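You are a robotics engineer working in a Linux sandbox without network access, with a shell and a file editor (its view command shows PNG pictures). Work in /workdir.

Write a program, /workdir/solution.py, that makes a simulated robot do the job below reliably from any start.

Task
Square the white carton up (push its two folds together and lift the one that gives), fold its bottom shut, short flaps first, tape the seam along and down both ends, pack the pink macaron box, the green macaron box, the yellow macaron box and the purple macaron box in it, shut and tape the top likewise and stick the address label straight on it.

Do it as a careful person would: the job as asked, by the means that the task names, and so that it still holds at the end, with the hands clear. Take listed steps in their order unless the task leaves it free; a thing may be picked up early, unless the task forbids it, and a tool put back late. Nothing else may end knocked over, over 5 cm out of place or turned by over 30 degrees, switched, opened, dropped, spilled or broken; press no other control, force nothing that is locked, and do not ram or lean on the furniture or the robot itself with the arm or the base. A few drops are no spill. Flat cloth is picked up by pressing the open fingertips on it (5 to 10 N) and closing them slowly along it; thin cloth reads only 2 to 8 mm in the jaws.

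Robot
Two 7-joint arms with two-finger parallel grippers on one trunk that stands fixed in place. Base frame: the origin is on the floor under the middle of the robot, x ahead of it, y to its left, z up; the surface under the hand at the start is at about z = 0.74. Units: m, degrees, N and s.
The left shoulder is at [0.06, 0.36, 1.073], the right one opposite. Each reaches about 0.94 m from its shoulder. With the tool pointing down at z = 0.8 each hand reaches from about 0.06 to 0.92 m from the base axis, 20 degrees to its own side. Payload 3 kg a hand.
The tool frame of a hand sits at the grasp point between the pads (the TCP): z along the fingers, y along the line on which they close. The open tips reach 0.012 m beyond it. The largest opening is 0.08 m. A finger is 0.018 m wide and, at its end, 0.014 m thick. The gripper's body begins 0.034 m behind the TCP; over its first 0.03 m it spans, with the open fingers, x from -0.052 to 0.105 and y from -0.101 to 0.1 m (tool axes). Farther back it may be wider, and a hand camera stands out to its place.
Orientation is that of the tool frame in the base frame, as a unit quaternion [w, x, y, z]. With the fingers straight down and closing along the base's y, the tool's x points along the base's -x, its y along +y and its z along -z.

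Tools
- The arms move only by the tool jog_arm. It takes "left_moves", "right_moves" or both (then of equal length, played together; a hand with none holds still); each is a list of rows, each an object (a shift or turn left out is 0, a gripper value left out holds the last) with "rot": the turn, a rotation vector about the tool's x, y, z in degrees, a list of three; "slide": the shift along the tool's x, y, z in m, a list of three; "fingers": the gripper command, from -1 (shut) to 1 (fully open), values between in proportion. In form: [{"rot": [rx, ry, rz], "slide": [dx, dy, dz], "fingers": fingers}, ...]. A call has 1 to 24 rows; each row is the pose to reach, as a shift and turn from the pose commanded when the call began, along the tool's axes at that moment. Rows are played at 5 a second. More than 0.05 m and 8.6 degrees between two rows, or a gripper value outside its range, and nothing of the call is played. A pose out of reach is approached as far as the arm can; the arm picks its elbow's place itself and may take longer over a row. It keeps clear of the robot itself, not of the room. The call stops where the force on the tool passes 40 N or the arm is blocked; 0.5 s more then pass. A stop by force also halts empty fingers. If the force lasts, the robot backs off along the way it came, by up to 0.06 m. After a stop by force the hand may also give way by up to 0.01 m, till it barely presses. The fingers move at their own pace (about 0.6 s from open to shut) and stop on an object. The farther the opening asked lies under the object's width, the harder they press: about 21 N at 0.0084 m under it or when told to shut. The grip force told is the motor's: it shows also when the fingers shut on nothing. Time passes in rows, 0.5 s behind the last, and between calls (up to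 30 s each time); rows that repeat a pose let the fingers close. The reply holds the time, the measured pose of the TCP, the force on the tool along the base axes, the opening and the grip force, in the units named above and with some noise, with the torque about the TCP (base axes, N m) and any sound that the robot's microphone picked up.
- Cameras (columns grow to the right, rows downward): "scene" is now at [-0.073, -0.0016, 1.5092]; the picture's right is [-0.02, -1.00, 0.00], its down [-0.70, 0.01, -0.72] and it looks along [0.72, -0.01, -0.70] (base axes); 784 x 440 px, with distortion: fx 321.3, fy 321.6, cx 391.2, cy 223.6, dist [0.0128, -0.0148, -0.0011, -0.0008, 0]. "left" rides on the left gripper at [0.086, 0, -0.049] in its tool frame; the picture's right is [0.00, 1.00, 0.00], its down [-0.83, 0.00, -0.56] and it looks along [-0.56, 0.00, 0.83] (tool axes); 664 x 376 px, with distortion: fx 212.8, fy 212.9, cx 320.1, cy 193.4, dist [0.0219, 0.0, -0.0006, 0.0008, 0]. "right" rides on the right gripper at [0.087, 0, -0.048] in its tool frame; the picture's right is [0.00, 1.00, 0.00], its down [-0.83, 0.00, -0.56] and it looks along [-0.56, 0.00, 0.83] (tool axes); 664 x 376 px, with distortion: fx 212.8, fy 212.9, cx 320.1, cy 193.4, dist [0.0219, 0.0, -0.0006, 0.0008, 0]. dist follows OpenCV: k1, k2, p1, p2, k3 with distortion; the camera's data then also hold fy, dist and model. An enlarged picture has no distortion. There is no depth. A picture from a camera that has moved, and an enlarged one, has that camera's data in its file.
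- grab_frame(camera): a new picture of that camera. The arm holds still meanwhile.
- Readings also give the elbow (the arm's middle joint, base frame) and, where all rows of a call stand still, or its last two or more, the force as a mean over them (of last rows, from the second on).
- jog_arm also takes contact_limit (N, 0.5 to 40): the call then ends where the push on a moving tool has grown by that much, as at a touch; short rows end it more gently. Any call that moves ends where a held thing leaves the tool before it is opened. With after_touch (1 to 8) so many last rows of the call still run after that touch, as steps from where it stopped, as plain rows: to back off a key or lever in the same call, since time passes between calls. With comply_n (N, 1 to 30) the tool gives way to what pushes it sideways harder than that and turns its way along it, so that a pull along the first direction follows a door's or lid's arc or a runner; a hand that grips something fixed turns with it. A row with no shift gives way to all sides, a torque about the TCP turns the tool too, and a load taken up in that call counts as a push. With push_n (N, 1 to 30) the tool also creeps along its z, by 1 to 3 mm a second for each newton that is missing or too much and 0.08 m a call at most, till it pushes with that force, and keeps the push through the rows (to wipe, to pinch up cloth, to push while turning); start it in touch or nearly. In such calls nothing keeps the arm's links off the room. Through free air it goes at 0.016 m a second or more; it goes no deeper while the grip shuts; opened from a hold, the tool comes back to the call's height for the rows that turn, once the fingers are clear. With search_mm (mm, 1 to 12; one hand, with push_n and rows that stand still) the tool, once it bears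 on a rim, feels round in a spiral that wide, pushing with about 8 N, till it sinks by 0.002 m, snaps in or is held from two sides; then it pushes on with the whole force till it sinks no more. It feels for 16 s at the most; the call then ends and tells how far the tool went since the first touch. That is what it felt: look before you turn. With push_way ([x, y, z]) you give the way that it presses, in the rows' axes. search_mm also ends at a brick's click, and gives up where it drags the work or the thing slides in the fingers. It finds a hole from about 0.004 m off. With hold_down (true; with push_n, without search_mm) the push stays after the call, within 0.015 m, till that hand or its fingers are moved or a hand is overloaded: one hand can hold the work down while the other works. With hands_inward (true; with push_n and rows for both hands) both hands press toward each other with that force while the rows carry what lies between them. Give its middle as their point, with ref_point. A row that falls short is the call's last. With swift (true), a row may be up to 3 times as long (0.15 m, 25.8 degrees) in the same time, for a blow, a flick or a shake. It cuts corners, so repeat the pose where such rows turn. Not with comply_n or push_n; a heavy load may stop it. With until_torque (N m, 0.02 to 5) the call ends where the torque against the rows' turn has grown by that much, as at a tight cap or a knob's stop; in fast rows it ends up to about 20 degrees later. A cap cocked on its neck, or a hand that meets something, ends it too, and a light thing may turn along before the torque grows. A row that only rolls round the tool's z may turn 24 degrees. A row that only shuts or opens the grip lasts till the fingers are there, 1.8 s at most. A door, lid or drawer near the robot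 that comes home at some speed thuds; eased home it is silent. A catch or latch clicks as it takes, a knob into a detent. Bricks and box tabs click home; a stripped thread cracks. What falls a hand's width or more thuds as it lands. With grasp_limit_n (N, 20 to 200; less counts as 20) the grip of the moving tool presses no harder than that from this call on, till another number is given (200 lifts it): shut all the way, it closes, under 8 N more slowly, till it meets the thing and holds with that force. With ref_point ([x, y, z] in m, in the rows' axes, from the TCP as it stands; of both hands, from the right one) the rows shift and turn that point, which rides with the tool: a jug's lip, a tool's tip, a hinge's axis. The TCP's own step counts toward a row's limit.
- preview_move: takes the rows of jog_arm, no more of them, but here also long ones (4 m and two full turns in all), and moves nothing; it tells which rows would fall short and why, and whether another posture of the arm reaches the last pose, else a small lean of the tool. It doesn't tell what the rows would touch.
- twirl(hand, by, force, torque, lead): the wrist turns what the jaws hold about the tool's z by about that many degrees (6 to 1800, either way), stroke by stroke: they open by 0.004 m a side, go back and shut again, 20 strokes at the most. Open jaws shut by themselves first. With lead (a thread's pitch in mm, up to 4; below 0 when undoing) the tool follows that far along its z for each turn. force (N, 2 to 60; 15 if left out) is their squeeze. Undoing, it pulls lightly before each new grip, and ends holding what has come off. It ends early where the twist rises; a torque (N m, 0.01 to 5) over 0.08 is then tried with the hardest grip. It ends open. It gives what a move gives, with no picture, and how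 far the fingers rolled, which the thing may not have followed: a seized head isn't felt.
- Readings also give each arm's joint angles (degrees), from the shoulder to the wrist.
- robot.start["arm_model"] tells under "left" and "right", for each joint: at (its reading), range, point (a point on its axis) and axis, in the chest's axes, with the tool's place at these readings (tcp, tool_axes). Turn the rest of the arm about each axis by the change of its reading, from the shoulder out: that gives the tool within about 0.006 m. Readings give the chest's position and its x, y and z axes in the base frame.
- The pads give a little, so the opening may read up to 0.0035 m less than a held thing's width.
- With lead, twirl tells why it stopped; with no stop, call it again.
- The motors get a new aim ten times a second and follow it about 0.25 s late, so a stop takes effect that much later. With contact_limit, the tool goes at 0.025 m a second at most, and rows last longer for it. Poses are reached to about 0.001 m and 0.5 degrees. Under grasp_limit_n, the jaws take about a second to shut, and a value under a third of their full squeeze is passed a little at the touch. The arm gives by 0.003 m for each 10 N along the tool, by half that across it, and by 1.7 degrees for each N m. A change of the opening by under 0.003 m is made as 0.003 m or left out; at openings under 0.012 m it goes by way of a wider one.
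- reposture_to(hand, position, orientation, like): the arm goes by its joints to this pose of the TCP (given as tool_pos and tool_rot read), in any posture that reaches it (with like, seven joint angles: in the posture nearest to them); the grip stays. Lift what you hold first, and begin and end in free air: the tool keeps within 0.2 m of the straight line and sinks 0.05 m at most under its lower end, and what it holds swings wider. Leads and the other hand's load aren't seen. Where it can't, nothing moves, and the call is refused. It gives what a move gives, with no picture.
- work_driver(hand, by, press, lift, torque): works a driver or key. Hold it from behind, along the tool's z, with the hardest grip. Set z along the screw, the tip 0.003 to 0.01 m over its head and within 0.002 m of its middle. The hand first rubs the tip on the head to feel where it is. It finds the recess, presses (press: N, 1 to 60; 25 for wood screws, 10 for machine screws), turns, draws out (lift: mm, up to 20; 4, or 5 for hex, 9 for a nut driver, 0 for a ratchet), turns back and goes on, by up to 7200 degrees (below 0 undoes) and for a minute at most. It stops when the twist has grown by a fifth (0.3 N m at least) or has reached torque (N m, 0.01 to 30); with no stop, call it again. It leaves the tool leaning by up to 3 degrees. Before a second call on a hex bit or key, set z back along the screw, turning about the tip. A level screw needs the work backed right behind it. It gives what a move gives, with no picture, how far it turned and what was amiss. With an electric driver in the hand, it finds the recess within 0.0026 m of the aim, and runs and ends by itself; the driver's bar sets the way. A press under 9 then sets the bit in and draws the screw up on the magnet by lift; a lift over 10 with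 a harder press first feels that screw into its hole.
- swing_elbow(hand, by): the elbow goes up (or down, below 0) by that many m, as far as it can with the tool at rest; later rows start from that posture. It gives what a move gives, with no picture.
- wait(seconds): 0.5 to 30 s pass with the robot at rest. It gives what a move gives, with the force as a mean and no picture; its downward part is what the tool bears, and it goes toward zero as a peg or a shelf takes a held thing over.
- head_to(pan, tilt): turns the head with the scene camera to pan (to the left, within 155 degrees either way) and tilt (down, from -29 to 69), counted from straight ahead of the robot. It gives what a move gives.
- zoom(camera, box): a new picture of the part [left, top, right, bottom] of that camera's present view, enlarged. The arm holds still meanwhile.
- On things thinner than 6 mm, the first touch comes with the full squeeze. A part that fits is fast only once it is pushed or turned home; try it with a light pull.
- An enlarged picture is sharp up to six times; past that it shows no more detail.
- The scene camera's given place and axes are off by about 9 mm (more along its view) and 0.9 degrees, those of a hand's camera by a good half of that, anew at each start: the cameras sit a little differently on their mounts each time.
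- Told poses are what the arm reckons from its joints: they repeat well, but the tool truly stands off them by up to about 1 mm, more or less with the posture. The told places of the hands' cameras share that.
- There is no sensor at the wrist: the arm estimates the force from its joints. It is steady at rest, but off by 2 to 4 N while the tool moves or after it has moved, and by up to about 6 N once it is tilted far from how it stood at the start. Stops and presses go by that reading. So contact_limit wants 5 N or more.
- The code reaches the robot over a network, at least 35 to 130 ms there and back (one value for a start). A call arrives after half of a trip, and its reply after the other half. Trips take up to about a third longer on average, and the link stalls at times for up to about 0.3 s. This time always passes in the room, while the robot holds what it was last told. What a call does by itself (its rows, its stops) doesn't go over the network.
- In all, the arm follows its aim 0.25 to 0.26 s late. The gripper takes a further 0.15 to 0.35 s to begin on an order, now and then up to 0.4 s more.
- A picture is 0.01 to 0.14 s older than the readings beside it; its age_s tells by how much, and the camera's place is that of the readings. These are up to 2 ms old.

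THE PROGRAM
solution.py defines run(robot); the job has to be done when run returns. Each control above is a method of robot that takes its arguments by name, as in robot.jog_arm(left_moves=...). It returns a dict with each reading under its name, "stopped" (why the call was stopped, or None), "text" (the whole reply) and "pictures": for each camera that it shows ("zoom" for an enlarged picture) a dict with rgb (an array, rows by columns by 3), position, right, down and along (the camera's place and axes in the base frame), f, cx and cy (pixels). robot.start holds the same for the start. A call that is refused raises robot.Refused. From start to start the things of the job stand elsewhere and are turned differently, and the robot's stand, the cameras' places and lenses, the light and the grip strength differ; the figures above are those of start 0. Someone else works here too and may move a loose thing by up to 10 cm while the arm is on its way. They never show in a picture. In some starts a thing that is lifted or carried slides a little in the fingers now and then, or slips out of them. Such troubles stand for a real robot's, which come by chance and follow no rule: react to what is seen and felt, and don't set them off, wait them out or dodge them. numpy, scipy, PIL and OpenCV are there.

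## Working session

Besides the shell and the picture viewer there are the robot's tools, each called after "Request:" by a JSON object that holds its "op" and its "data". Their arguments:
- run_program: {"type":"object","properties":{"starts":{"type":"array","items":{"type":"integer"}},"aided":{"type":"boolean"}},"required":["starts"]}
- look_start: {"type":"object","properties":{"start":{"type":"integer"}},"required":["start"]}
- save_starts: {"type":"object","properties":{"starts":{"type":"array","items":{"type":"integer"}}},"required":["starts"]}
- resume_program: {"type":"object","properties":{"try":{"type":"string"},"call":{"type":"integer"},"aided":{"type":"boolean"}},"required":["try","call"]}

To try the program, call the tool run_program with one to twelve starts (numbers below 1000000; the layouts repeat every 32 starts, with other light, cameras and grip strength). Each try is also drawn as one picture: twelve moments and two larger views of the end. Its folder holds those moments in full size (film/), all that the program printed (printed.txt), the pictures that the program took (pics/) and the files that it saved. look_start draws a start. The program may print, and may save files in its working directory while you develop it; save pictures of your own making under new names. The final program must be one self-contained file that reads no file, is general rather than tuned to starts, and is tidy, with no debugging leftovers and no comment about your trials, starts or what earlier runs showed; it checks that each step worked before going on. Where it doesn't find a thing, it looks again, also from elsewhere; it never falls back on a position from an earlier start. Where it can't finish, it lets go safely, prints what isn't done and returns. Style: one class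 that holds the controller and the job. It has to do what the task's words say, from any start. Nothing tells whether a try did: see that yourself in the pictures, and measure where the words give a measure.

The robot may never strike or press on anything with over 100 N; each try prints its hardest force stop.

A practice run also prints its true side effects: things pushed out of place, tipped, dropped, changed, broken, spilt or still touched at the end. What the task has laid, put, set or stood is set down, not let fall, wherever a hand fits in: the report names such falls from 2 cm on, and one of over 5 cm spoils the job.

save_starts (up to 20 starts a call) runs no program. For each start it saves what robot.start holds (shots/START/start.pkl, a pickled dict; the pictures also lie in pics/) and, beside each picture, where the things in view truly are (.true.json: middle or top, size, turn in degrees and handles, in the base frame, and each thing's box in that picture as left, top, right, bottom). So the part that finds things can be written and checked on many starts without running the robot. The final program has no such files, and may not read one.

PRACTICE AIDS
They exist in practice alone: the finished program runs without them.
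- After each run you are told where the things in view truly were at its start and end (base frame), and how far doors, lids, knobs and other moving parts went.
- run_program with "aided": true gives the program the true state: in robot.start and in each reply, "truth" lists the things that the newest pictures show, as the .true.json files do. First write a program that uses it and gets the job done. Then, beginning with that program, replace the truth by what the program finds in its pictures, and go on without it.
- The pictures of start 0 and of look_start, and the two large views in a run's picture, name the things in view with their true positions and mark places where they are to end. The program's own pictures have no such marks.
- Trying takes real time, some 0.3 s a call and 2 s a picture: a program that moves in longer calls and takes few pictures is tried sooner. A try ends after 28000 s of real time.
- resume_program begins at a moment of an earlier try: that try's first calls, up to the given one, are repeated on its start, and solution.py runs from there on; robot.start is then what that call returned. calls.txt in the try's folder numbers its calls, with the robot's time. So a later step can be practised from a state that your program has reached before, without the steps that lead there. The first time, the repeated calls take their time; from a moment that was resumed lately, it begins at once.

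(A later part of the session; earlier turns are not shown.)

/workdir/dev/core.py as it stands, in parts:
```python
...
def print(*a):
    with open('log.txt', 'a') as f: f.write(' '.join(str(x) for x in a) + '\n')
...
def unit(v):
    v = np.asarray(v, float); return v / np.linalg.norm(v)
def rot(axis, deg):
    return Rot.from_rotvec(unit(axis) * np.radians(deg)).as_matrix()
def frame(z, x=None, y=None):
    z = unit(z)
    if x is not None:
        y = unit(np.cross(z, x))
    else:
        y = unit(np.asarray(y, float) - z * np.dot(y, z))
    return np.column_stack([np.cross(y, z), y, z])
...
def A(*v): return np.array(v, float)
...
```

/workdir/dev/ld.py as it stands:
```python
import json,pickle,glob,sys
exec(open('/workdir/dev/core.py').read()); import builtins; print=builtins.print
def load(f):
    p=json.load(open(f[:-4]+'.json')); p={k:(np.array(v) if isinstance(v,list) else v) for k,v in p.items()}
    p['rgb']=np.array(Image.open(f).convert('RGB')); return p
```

View /workdir/pics/m.png

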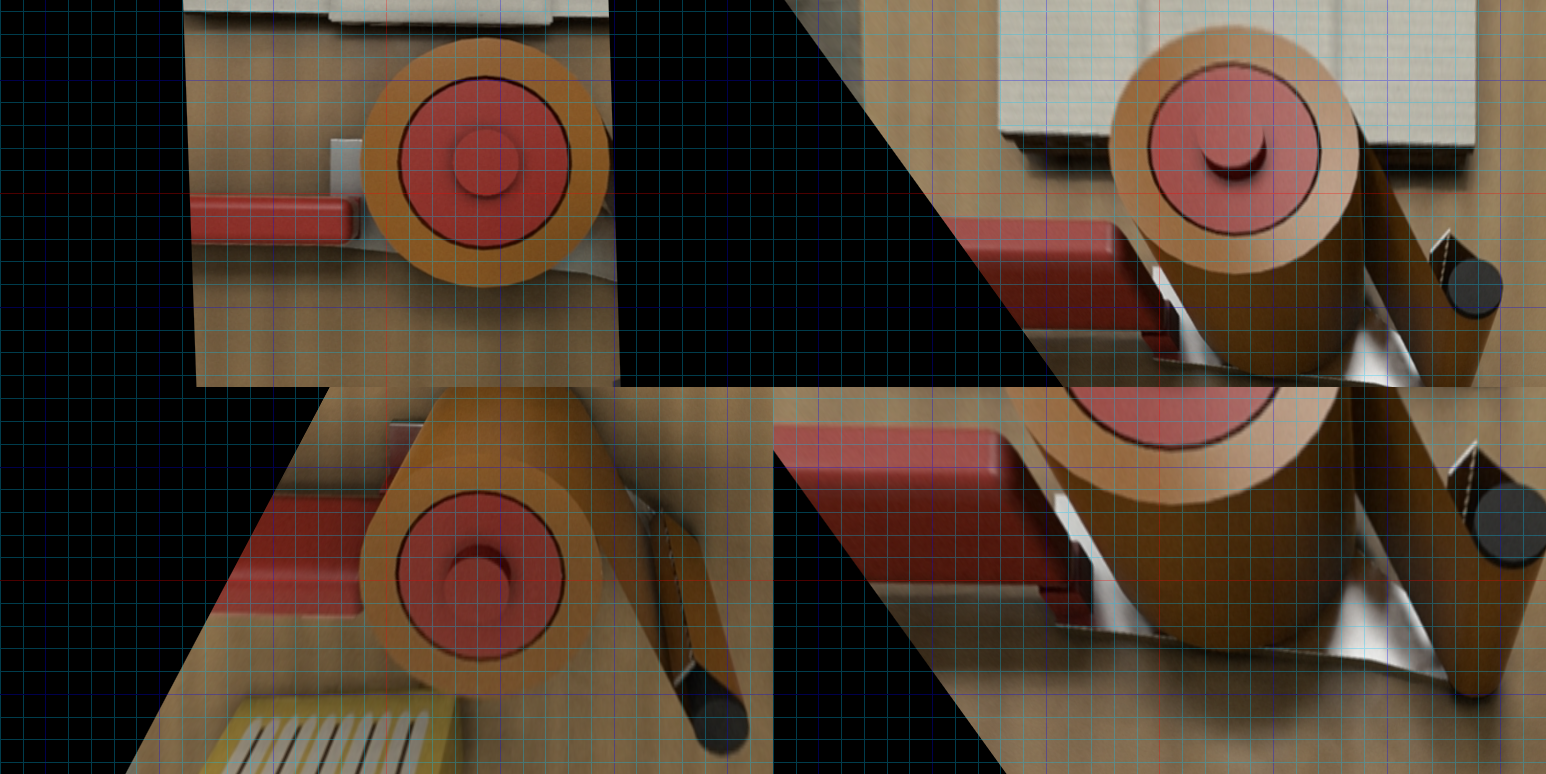

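```bash
cd /workdir/dev
cat > ik.py <<'EOF'
exec(open('/workdir/dev/ld.py').read())
AM=pickle.load(open('/workdir/shots/0/start.pkl','rb'))['arm_model']
CH=A(0,0,1.073)
def fk(h,q,full=False):
    m=AM[h]; Rm=np.eye(3); t=np.zeros(3); pts=[]; axs=[]
    for i in range(7):
        p=np.array(m['point'][i]); a=unit(m['axis'][i])
        pts.append(Rm@p+t+CH); axs.append(Rm@a)
        r=rot(a,q[i]-m['at'][i]); t=t+Rm@(p-r@p); Rm=Rm@r
    P=Rm@np.array(m['tcp'])+t+CH; M=Rm@np.array(m['tool_axes']).T
    return (P,M,np.array(pts),np.array(axs)) if full else (P,M)
def ik(h,p,M,q,it=60,pull=None):
    lo,hi=np.array(AM[h]['range']).T; q=np.array(q,float)
    for k in range(it):
        P,Mc,pts,axs=fk(h,q,True)
        e=np.r_[p-P,.3*Rot.from_matrix(M@Mc.T).as_rotvec()]
        J=np.vstack([np.cross(axs,P-pts).T,.3*axs.T])
        Ji=J.T@np.linalg.inv(J@J.T+1e-4*np.eye(6))
        g=np.radians(np.maximum(0,lo+20-q)-np.maximum(0,q-hi+20))*.3
        dq=Ji@e+(np.eye(7)-Ji@J)@g*(k<it-8)
        dq*=min(1,.2/max(1e-9,abs(dq).max()))
        q=np.clip(q+np.degrees(dq),lo,hi)
    P,Mc,pts,axs=fk(h,q,True)
    return q,np.linalg.norm(p-P),np.degrees(Rot.from_matrix(M@Mc.T).magnitude()),pts
HOME={L:[-5,-20,0,140,0,55,-5],R:[5,-20,0,140,0,55,5]}
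def track(h,poses,q=None,n=8,tag=''):
    q=HOME[h] if q is None else q; p0,M0=fk(h,q)
    for p,M in poses:
        rv=Rot.from_matrix(M0.T@M).as_rotvec(); worst=0
        for k in range(1,n+1):
            q,e,ea,pts=ik(h,p0+(p-p0)*k/n,M0@Rot.from_rotvec(rv*k/n).as_matrix(),q,it=25); worst=max(worst,e+ea/200)
        print(tag,h[0],'q',np.round(q),'err %.3f %.1f worst %.3f'%(e,ea,worst),'elb',np.round(pts[3],2),'wr',np.round(pts[5],2)); p0,M0=p,M
    return q
EOF
python3 - <<'EOF'
exec(open('ik.py').read())
def hands(C,D,F,tl,tr):
    a=F@(-Y); cx=F@X; n=F@Z
    Ml=rot(cx,-tl)@frame(-n,x=-a); Mr=rot(cx,tr)@frame(-n,x=a); k=A(-.009,0,.007)
    return (C-a*D/2-Ml@k,Ml),(C+a*D/2-Mr@k,Mr)
for name,sg,yaw,xc in (('fwd',-1,0,.56),('fwd20',-1,20,.56),('back',1,0,.52),('back',1,0,.60)):
    ws=[hands(A(.55,0,.95),.3,np.eye(3),12,12)]+[hands(A(xc,0,z),.25,rot(Z,yaw*k/90)@rot(Y,sg*k),25,20) for k,z in ((45,.95),(90,.92),(90,.88))]
    for i,h in enumerate((L,R)): track(h,[w[i] for w in ws],tag=name)
EOF
```

```text
fwd l q [ 17.   5.   3. 133.  17.  40. -83.] err 0.000 0.0 worst 0.000 elb [0.16 0.32 1.38] wr [0.46 0.21 1.16]
fwd l q [  61.    7.  -33.  133.  144.   12. -209.] err 0.000 3.5 worst 0.017 elb [0.15 0.29 1.38] wr [0.44 0.16 1.14]
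fwd l q [ 113.   62.  -70.  152.  164.   63. -209.] err 0.092 33.7 worst 0.261 elb [0.02 0.06 1.2 ] wr [0.33 0.18 0.98]
fwd l q [ 108.   62.  -64.  151.  164.   66. -209.] err 0.109 37.8 worst 0.298 elb [0.04 0.06 1.19] wr [0.32 0.18 0.95]
fwd r q [ 22.   5.  -2. 133.  18.  40. -84.] err 0.000 0.0 worst 0.000 elb [ 0.16 -0.32  1.38] wr [ 0.46 -0.21  1.16]
fwd r q [  95.   16.  -66.  134.  141.   12. -199.] err 0.000 0.0 worst 0.000 elb [ 0.12 -0.23  1.37] wr [ 0.42 -0.13  1.13]
fwd r q [ 127.   99.  -68.  146.  164.   43. -182.] err 0.060 40.6 worst 0.263 elb [-0.06 -0.07  0.99] wr [ 0.32 -0.14  0.93]
fwd r q [ 125.   99.  -64.  145.  164.   44. -187.] err 0.071 47.9 worst 0.310 elb [-0.06 -0.07  0.99] wr [ 0.32 -0.15  0.9 ]
fwd20 l q [ 17.   5.   3. 133.  17.  40. -83.] err 0.000 0.0 worst 0.000 elb [0.16 0.32 1.38] wr [0.46 0.21 1.16]
fwd20 l q [ 112.   25.  -80.  138.  146.   15. -188.] err 0.000 0.0 worst 0.000 elb [0.08 0.19 1.35] wr [0.39 0.12 1.12]
fwd20 l q [ 143.   99.  -63.  137.  164.    9. -134.] err 0.091 17.6 worst 0.179 elb [-0.14  0.12  0.99] wr [0.23 0.04 0.88]
fwd20 l q [ 145.   99.  -58.  134.  164.    6. -127.] err 0.121 21.3 worst 0.227 elb [-0.15  0.13  0.98] wr [0.2  0.03 0.84]
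fwd20 r q [ 22.   5.  -2. 133.  18.  40. -84.] err 0.000 0.0 worst 0.000 elb [ 0.16 -0.32  1.38] wr [ 0.46 -0.21  1.16]
fwd20 r q [  33.    9.   -6.  130.  130.   10. -208.] err 0.000 0.0 worst 0.000 elb [ 0.17 -0.3   1.37] wr [ 0.46 -0.15  1.14]
fwd20 r q [  94.   56.  -67.  144.  164.   82. -209.] err 0.057 19.0 worst 0.152 elb [ 0.12 -0.07  1.22] wr [ 0.4  -0.21  0.98]
fwd20 r q [  89.   58.  -60.  143.  164.   84. -209.] err 0.069 23.2 worst 0.185 elb [ 0.14 -0.07  1.21] wr [ 0.39 -0.21  0.95]
back l q [ 17.   5.   3. 133.  17.  40. -83.] err 0.000 0.0 worst 0.000 elb [0.16 0.32 1.38] wr [0.46 0.21 1.16]
back l q [ 11.  23.   3. 108.  33.  88. -79.] err 0.000 0.0 worst 0.000 elb [0.25 0.32 1.33] wr [0.59 0.24 1.14]
back l q [  5.  53.   5.  81.  42. 126. -58.] err 0.000 0.0 worst 0.000 elb [0.36 0.33 1.2 ] wr [0.69 0.27 0.99]
back l q [  5.  58.   5.  78.  41. 124. -59.] err 0.000 0.0 worst 0.000 elb [0.37 0.32 1.17] wr [0.69 0.26 0.96]
back r q [ 22.   5.  -2. 133.  18.  40. -84.] err 0.000 0.0 worst 0.000 elb [ 0.16 -0.32  1.38] wr [ 0.46 -0.21  1.16]
back r q [ 16.  24.  -2. 106.  30.  91. -79.] err 0.000 0.0 worst 0.000 elb [ 0.26 -0.31  1.33] wr [ 0.59 -0.22  1.15]
back r q [  9.  56.   1.  75.  41. 131. -59.] err 0.000 0.0 worst 0.000 elb [ 0.36 -0.31  1.18] wr [ 0.7  -0.25  1.  ]
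back r q [  9.  60.   1.  72.  40. 129. -61.] err 0.000 0.0 worst 0.000 elb [ 0.37 -0.31  1.16] wr [ 0.7  -0.25  0.96]
back l q [ 17.   5.   3. 133.  17.  40. -83.] err 0.000 0.0 worst 0.000 elb [0.16 0.32 1.38] wr [0.46 0.21 1.16]
back l q [  9.  36.   3.  87.  31.  96. -76.] err 0.000 0.0 worst 0.000 elb [0.31 0.32 1.28] wr [0.67 0.24 1.14]
back l q [  2.  75.  10.  43.  46. 137. -41.] err 0.000 0.0 worst 0.000 elb [0.39 0.33 1.08] wr [0.76 0.28 0.98]
back l q [  3.  84.  11.  32.  46. 139. -40.] err 0.000 0.0 worst 0.000 elb [0.38 0.33 1.03] wr [0.76 0.28 0.94]
back r q [ 22.   5.  -2. 133.  18.  40. -84.] err 0.000 0.0 worst 0.000 elb [ 0.16 -0.32  1.38] wr [ 0.46 -0.21  1.16]
back r q [ 14.  37.  -2.  84.  29.  99. -76.] err 0.000 0.0 worst 0.000 elb [ 0.31 -0.3   1.27] wr [ 0.67 -0.23  1.15]
back r q [ -1.  91.  39.  19.  25. 144. -28.] err 0.007 0.5 worst 0.009 elb [ 0.38 -0.31  1.  ] wr [ 0.76 -0.28  0.96]
back r q [ -3.  97.  61.  19.   3. 142. -27.] err 0.012 0.6 worst 0.016 elb [ 0.37 -0.31  0.99] wr [ 0.76 -0.28  0.92]
```

```bash
cd /workdir; ls dev; cat dev/core.py
```

```text
core.py
e1.py
e2.py
e3.py
e4.py
e5.py
ik.py
lay.py
ld.py
mk.sh
mont.py
pr.sh
import numpy as np
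import cv2
from PIL import Image
from scipy.spatial.transform import Rotation as Rot
import time, re
_T0 = time.time()
def print(*a):
    with open('log.txt', 'a') as f: f.write(' '.join(str(x) for x in a) + '\n')
np.set_printoptions(precision=4, suppress=True, linewidth=160)
L, R = 'left', 'right'
X, Y, Z = np.eye(3)
def unit(v):
    v = np.asarray(v, float); return v / np.linalg.norm(v)
def rot(axis, deg):
    return Rot.from_rotvec(unit(axis) * np.radians(deg)).as_matrix()
def frame(z, x=None, y=None):
    z = unit(z)
    if x is not None:
        y = unit(np.cross(z, x))
    else:
        y = unit(np.asarray(y, float) - z * np.dot(y, z))
    return np.column_stack([np.cross(y, z), y, z])
DOWN = frame(-Z, x=-X)
def A(*v): return np.array(v, float)
def grip_value(w): return float(np.clip(w / 0.04 - 1, -1, 1))
class Bot:
    def __init__(s, robot):
        s.r = robot; s.last = robot.start; s.cmd = {}; s.n = 0
        s.truth = {}
        s.note(robot.start)
        s.sync(L); s.sync(R)
    def note(s, rep):
        if 'left_tool_pos' in rep: s.last = rep
        if rep.get('truth'): s.fresh = {t['name']: t for t in rep['truth']}; s.truth.update(s.fresh)
        s.rep = rep
        return rep
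    def pose(s, h):
        q = s.last[h + '_tool_rot']
        return np.array(s.last[h + '_tool_pos'], float), Rot.from_quat([q[1], q[2], q[3], q[0]]).as_matrix()
    def force(s, h): return np.array(s.last[h + '_contact_force'], float)
    def opening(s, h): return s.last[h + '_opening']
    def joints(s, h): return np.array(s.last[h + '_joint angles'], float)
    def sync(s, h): s.cmd[h] = s.pose(h)
    def call(s, name, **k):
        s.n += 1
        return s.note(getattr(s.r, name)(**k))
    def path(s, left=None, right=None, v=0.15, w=40, hold=0, **opt):
        """left/right: lists of (p, R, width) ; None entries keep."""
        ways = {h: list(x) for h, x in ((L, left), (R, right)) if x}
        cur = {h: s.cmd[h] for h in ways}
        rows = {h: [] for h in ways}
        for i in range(len(next(iter(ways.values())))):
            tg = {}; n = 1
            for h in ways:
                p, M, g = (tuple(ways[h][i]) + (None, None))[:3]
                p = cur[h][0] if p is None else np.asarray(p, float)
                M = cur[h][1] if M is None else M
                rv = Rot.from_matrix(cur[h][1].T @ M).as_rotvec()
                tg[h] = p, M, g, rv
                n = max(n, int(np.ceil(np.linalg.norm(p - cur[h][0]) / (min(v, .245) * .2) - 1e-6)), int(np.ceil(np.degrees(np.linalg.norm(rv)) / (min(w, 42) * .2) - 1e-6)))
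            for h in ways:
                p, M, g, rv = tg[h]
                for k in range(1, n + 1):
                    rows[h].append((cur[h][0] + (p - cur[h][0]) * k / n, cur[h][1] @ Rot.from_rotvec(rv * k / n).as_matrix(), g))
                cur[h] = p, M
        for h in ways: rows[h] += [rows[h][-1]] * hold
        N = len(next(iter(rows.values())))
        for a in range(0, N, 24):
            args = {}
            for h in ways:
                p0, M0 = s.cmd[h]; out = []
                for p, M, g in rows[h][a:a + 24]:
                    row = {'slide': (M0.T @ (p - p0)).tolist(), 'rot': np.degrees(Rot.from_matrix(M0.T @ M).as_rotvec()).tolist()}
                    if g is not None: row['fingers'] = grip_value(g)
                    out.append(row)
                args[h + '_moves'] = out
            rep = s.call('jog_arm', **args, **opt)
            for h in ways:
                s.cmd[h] = rows[h][min(a + 24, N) - 1][:2]
            if rep['stopped'] or 'push_n' in opt or 'comply_n' in opt:
                if rep['stopped']: print('   STOP:', rep['stopped'][:100])
                for h in ways: s.sync(h)
                if rep['stopped']: return rep
            for h in ways:
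                e = np.linalg.norm(s.pose(h)[0] - s.cmd[h][0]); ea = np.degrees(Rot.from_matrix(s.pose(h)[1].T @ s.cmd[h][1]).magnitude())
                if e > 0.012 or ea > 5:
                    print('   SHORT', h, round(e, 4), round(ea, 1), s.joints(h), s.extra()); s.sync(h)
        return rep
    def extra(s):
        return ' | '.join(l for l in s.rep['text'].split('\n') if not l.startswith(('left_', 'right_', 'chest', 'head', 'time', 'truth', 'left joints', 'right joints', 'stop')))[:300]
    def go(s, h, p=None, M=None, g=None, **k):
        return s.path(**{h: [(p, M, g)]}, **k)
    def by(s, h, d, **k):
        return s.go(h, s.cmd[h][0] + d, **k)
    def grip(s, h, g, **k):
        return s.go(h, g=g, **k)
    def repost(s, h, p, M, like=None):
        q = Rot.from_matrix(M).as_quat()
        k = {} if like is None else {'like': [float(x) for x in like]}
        rep = s.call('reposture_to', hand=h, position=[float(x) for x in p], orientation=[q[3], q[0], q[1], q[2]], **k)
        s.sync(h); return rep
    def snap(s, name, cam='scene', box=None):
        rep = s.call('zoom', camera=cam, box=[int(b) for b in box]) if box is not None else s.call('grab_frame', camera=cam)
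        pic = rep['pictures']['zoom' if box is not None else cam]
        if name: Image.fromarray(pic['rgb']).save(name + '.png')
        return pic
    def st(s, tag=''):
        print(tag, '#%d t=%.0f/%.0f' % (s.n, s.last['time'], time.time() - _T0), ' '.join('%s p%s F%s o%.4f' % (h[0].upper(), s.pose(h)[0], np.round(s.force(h), 1), s.opening(h)) for h in (L, R)), s.extra())
    def cam_at(s, h, eye, target, up):
        a = unit(np.asarray(target, float) - eye); r = unit(np.cross(a, up)); d = np.cross(a, r)
        C = np.column_stack([r, d, a]); T = np.column_stack([[0, 1, 0], [-.8267, 0, -.5626], [-.5626, 0, .8267]])
        M = Rot.from_matrix(C @ T.T).as_matrix()
        return np.asarray(eye) - M @ A(.086, 0, -.049), M
    def ct(s, tag=''):
        out = []
        for n, t in s.fresh.items():
            if n == 'white carton': out.append('C%s yaw%.0f tilt%s' % (t['centre'], t['yaw'], t['tilt']))
            elif n == 'white carton inside': out.append('in%s' % t.get('top', t.get('centre')))
            elif n.startswith('white carton'): out.append(''.join(w[0] for w in n.split()[2:]) + '=%.1f' % t['now'])
        print('  ', tag, ' '.join(sorted(out)))
def project(pic, P):
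    P = np.atleast_2d(P) - pic['position']
    z = P @ pic['along']; x = P @ pic['right'] / z; y = P @ pic['down'] / z
    if 'dist' in pic:
        k1, k2, p1, p2, k3 = pic['dist']; r2 = x * x + y * y; s = 1 + r2 * (k1 + r2 * (k2 + r2 * k3))
        x, y = x * s + 2 * p1 * x * y + p2 * (r2 + 2 * x * x), y * s + p1 * (r2 + 2 * y * y) + 2 * p2 * x * y
    return np.column_stack([pic['f'] * x + pic['cx'], pic.get('fy', pic['f']) * y + pic['cy']])
def ortho(pic, o, ex, ey, xr, yr, res=0.0005, name=None, grid=0.01):
    xs = np.arange(xr[0], xr[1], res); ys = np.arange(yr[0], yr[1], res)
    U, V = np.meshgrid(xs, ys)
    uv = project(pic, o + U.reshape(-1, 1) * ex + V.reshape(-1, 1) * ey).astype(np.float32)
    im = cv2.remap(pic['rgb'], uv[:, 0].reshape(U.shape), uv[:, 1].reshape(U.shape), cv2.INTER_LINEAR)
    if grid:
        ov = im.copy()
        for k in range(int(np.ceil(xr[0] / grid)), int(xr[1] / grid) + 1):
            c = int(round((k * grid - xr[0]) / res)); cv2.line(ov, (c, 0), (c, 9999), (255, 0, 0) if k == 0 else (0, 0, 255) if k % 5 == 0 else (0, 200, 255), 1)
        for k in range(int(np.ceil(yr[0] / grid)), int(yr[1] / grid) + 1):
            c = int(round((k * grid - yr[0]) / res)); cv2.line(ov, (0, c), (9999, c), (255, 0, 0) if k == 0 else (0, 0, 255) if k % 5 == 0 else (0, 200, 255), 1)
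        im = cv2.addWeighted(im, .7, ov, .3, 0)
    if name: Image.fromarray(im).save(name + '.png')
    return im
def zoom_on(b, name, P, half, cam='scene', ref=None):
    ref = ref or b.r.start['pictures'][cam]
    c = project(ref, P)[0]; r = ref['f'] * half / ((P - ref['position']) @ ref['along'])
    H, W = ref['rgb'].shape[:2]
    return b.snap(name, cam, [max(0, c[0] - r), max(0, c[1] - r), min(W, c[0] + r), min(H, c[1] + r)])
VAR={311.5: 0, 305.3: 1, 343.6: 2, 366.9: 3, 367.0: 4, 321.9: 5}
```

```bash
cd /workdir; cat dev/e5.py; cat dev/ik.py; cat dev/mk.sh dev/pr.sh dev/mont.py; ls runs shots
```

```text
import os
LL,WW=.23,.16
def diag(th): return np.sqrt(LL*LL+WW*WW+2*LL*WW*np.cos(np.radians(th)))
def alpha(th): t=np.radians(th); return np.degrees(np.arctan2(LL*np.sin(t),WW+LL*np.cos(t)))
def run(robot):
    b = Bot(robot)
    print(os.getcwd(), os.listdir('.'))
    f=robot.start['pictures']['scene']['f']; 
    var=VAR.get(round(f,1),0); print('f',f,'var',var)
    thmax,hold=[(90,0),(110,0),(125,0),(110,8)][var]
    ML = frame(-Z, x=Y); MR = frame(-Z, x=-Y)
    b.path(left=[(A(.60,.15,1.0),DOWN,.04),(A(.64,.15,.78),ML)], right=[(A(.60,-.09,1.0),DOWN,.04),(A(.63,-.09,.78),MR)],v=.24)
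    b.path(left=[(A(.64,.15,.760),)], right=[(A(.63,-.09,.763),)],v=.04)
    b.path(left=[(b.cmd[L][0]+A(-.10,0.02,0),)], right=[(b.cmd[R][0]+A(-.10,0.02,0),)], v=.1)
    b.path(left=[(b.cmd[L][0]+A(0,0,.05),)], right=[(b.cmd[R][0]+A(0,0,.05),)])
    b.snap(None); b.ct(); b.st()
    T=b.fresh.get('white carton',{'yaw':-92,'centre':[.541,.131,0]}); a=rot(Z,T['yaw'])@X; c=np.array(T['centre']); c[2]=.747; cx=np.cross(Z,a)
    lf=c-a*.115; rf=c+a*.275
    def hands(pl,pr,tl,tr):
        Ml=rot(cx,-tl)@frame(-Z,x=-a); Mr=rot(cx,tr)@frame(-Z,x=a); k=A(-.009,0,.007)
        return (pl-Ml@k,Ml),(pr-Mr@k,Mr)
    def do(ws,**k):
        hs=[hands(*w) for w in ws]; b.path(left=[h[0] for h in hs],right=[h[1] for h in hs],**k)
    do([(lf-a*.01+Z*.05,rf+a*.01+Z*.05,0,0),(lf-a*.01,rf+a*.01,0,0)],v=.1); b.st('down')
    pr=rf-a*.009-Z*.002
    do([(lf+a*.009,pr,0,0)],v=.02); b.st('push'); b.ct()
    def arc(g): return pr+.372*(-a*np.cos(np.radians(g))+Z*np.sin(np.radians(g)))
    for gs in ((1,2,3,4),(6,8,10),(13,16)):
        do([(arc(g),pr,0,0) for g in gs],v=.03); b.st('arc%d'%gs[-1]); b.ct()
    C=(lf+rf)/2; C[2]=.93
    def air(th,C=C,tl=None):
        D=diag(th)+.004; al=alpha(th)
        return C-a*D/2,C+a*D/2,max(12,al-42),12
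    do([air(45)],v=.08); b.st('air45'); b.ct()
    for th in (60,75,90,100,110,118,125):
        if th<=thmax: do([air(th)],v=.04); b.st('air%d'%th); b.ct()
    if hold: b.call('wait',seconds=hold); b.st(); b.ct()
    b.snap('s1')
    C2=C.copy(); C2[2]=.744+WW*np.sin(np.radians(alpha(thmax)))+.002
    do([air(thmax,C2)],v=.04); b.st('low'); b.ct()
    for th in range(thmax-10,thmax-45,-8):
        C2[2]=.744+WW*np.sin(np.radians(alpha(th)))+.002
        do([air(th,C2)],v=.04); b.st('back%d'%th); b.ct()
    do([(C2-a*.22+Z*.1,C2+a*.22+Z*.1,12,12)],v=.1)
    b.snap('s2'); b.ct()
    b.call('wait',seconds=5); b.ct()
exec(open('/workdir/dev/ld.py').read())
AM=pickle.load(open('/workdir/shots/0/start.pkl','rb'))['arm_model']
CH=A(0,0,1.073)
def fk(h,q,full=False):
    m=AM[h]; Rm=np.eye(3); t=np.zeros(3); pts=[]; axs=[]
    for i in range(7):
        p=np.array(m['point'][i]); a=unit(m['axis'][i])
        pts.append(Rm@p+t+CH); axs.append(Rm@a)
        r=rot(a,q[i]-m['at'][i]); t=t+Rm@(p-r@p); Rm=Rm@r
    P=Rm@np.array(m['tcp'])+t+CH; M=Rm@np.array(m['tool_axes']).T
    return (P,M,np.array(pts),np.array(axs)) if full else (P,M)
def ik(h,p,M,q,it=60,pull=None):
    lo,hi=np.array(AM[h]['range']).T; q=np.array(q,float)
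    for k in range(it):
        P,Mc,pts,axs=fk(h,q,True)
        e=np.r_[p-P,.3*Rot.from_matrix(M@Mc.T).as_rotvec()]
        J=np.vstack([np.cross(axs,P-pts).T,.3*axs.T])
        Ji=J.T@np.linalg.inv(J@J.T+1e-4*np.eye(6))
        g=np.radians(np.maximum(0,lo+20-q)-np.maximum(0,q-hi+20))*.3
        dq=Ji@e+(np.eye(7)-Ji@J)@g*(k<it-8)
        dq*=min(1,.2/max(1e-9,abs(dq).max()))
        q=np.clip(q+np.degrees(dq),lo,hi)
    P,Mc,pts,axs=fk(h,q,True)
    return q,np.linalg.norm(p-P),np.degrees(Rot.from_matrix(M@Mc.T).magnitude()),pts
HOME={L:[-5,-20,0,140,0,55,-5],R:[5,-20,0,140,0,55,5]}
def track(h,poses,q=None,n=8,tag=''):
    q=HOME[h] if q is None else q; p0,M0=fk(h,q)
    for p,M in poses:
        rv=Rot.from_matrix(M0.T@M).as_rotvec(); worst=0
        for k in range(1,n+1):
            q,e,ea,pts=ik(h,p0+(p-p0)*k/n,M0@Rot.from_rotvec(rv*k/n).as_matrix(),q,it=25); worst=max(worst,e+ea/200)
        print(tag,h[0],'q',np.round(q),'err %.3f %.1f worst %.3f'%(e,ea,worst),'elb',np.round(pts[3],2),'wr',np.round(pts[5],2)); p0,M0=p,M
    return q
#!/bin/bash
# usage: mk.sh part1.py part2.py ...
cd /workdir/dev; cat core.py "$@" > ../solution.py; python3 -m py_compile ../solution.py
#!/bin/bash
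# all logs of the newest try number
n=$(ls /workdir/runs | cut -d_ -f1 | sort -n | tail -1)
for d in /workdir/runs/${n}_*${2}; do echo $d; cat $d/log.txt $d/printed.txt 2>/dev/null | cut -c1-${1:-260}; done
#!/usr/bin/env python3
import sys,glob,os
from PIL import Image, ImageDraw
# mont.py cols scale name...   (names in the newest run, or paths)
cols=int(sys.argv[1]); sc=float(sys.argv[2])
run=sorted(glob.glob('/workdir/runs/*'),key=lambda d:int(os.path.basename(d).split('_')[0]))[-1]
fs=[]
for n in sys.argv[3:]:
    fs+= sorted(glob.glob(n)) if '/' in n and glob.glob(n) else sorted(glob.glob(f'{run}/{n}.png'))
ims=[Image.open(f).convert('RGB') for f in fs]
w=int(max(i.width for i in ims)*sc); h=int(max(i.height for i in ims)*sc)
M=Image.new('RGB',(w*cols,h*((len(ims)+cols-1)//cols)))
for k,i in enumerate(ims):
    i=i.resize((int(i.width*sc),int(i.height*sc)),Image.LANCZOS); ImageDraw.Draw(i).text((3,2),os.path.basename(fs[k])[:-4],fill=(255,255,0))
    M.paste(i,((k%cols)*w,(k//cols)*h))
M.save('/workdir/pics/m.png'); print(run,M.size)
runs:
002_start12
003_start12
004_start12
005_start12
006_start12
007_start12
008_start12
008_start3
008_start6
010_start108
010_start12
010_start44
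010_start76

shots:
0
1
10
108
11
12
13
14
140
15
172
2
3
4
44
5
6
7
76
8
9
```

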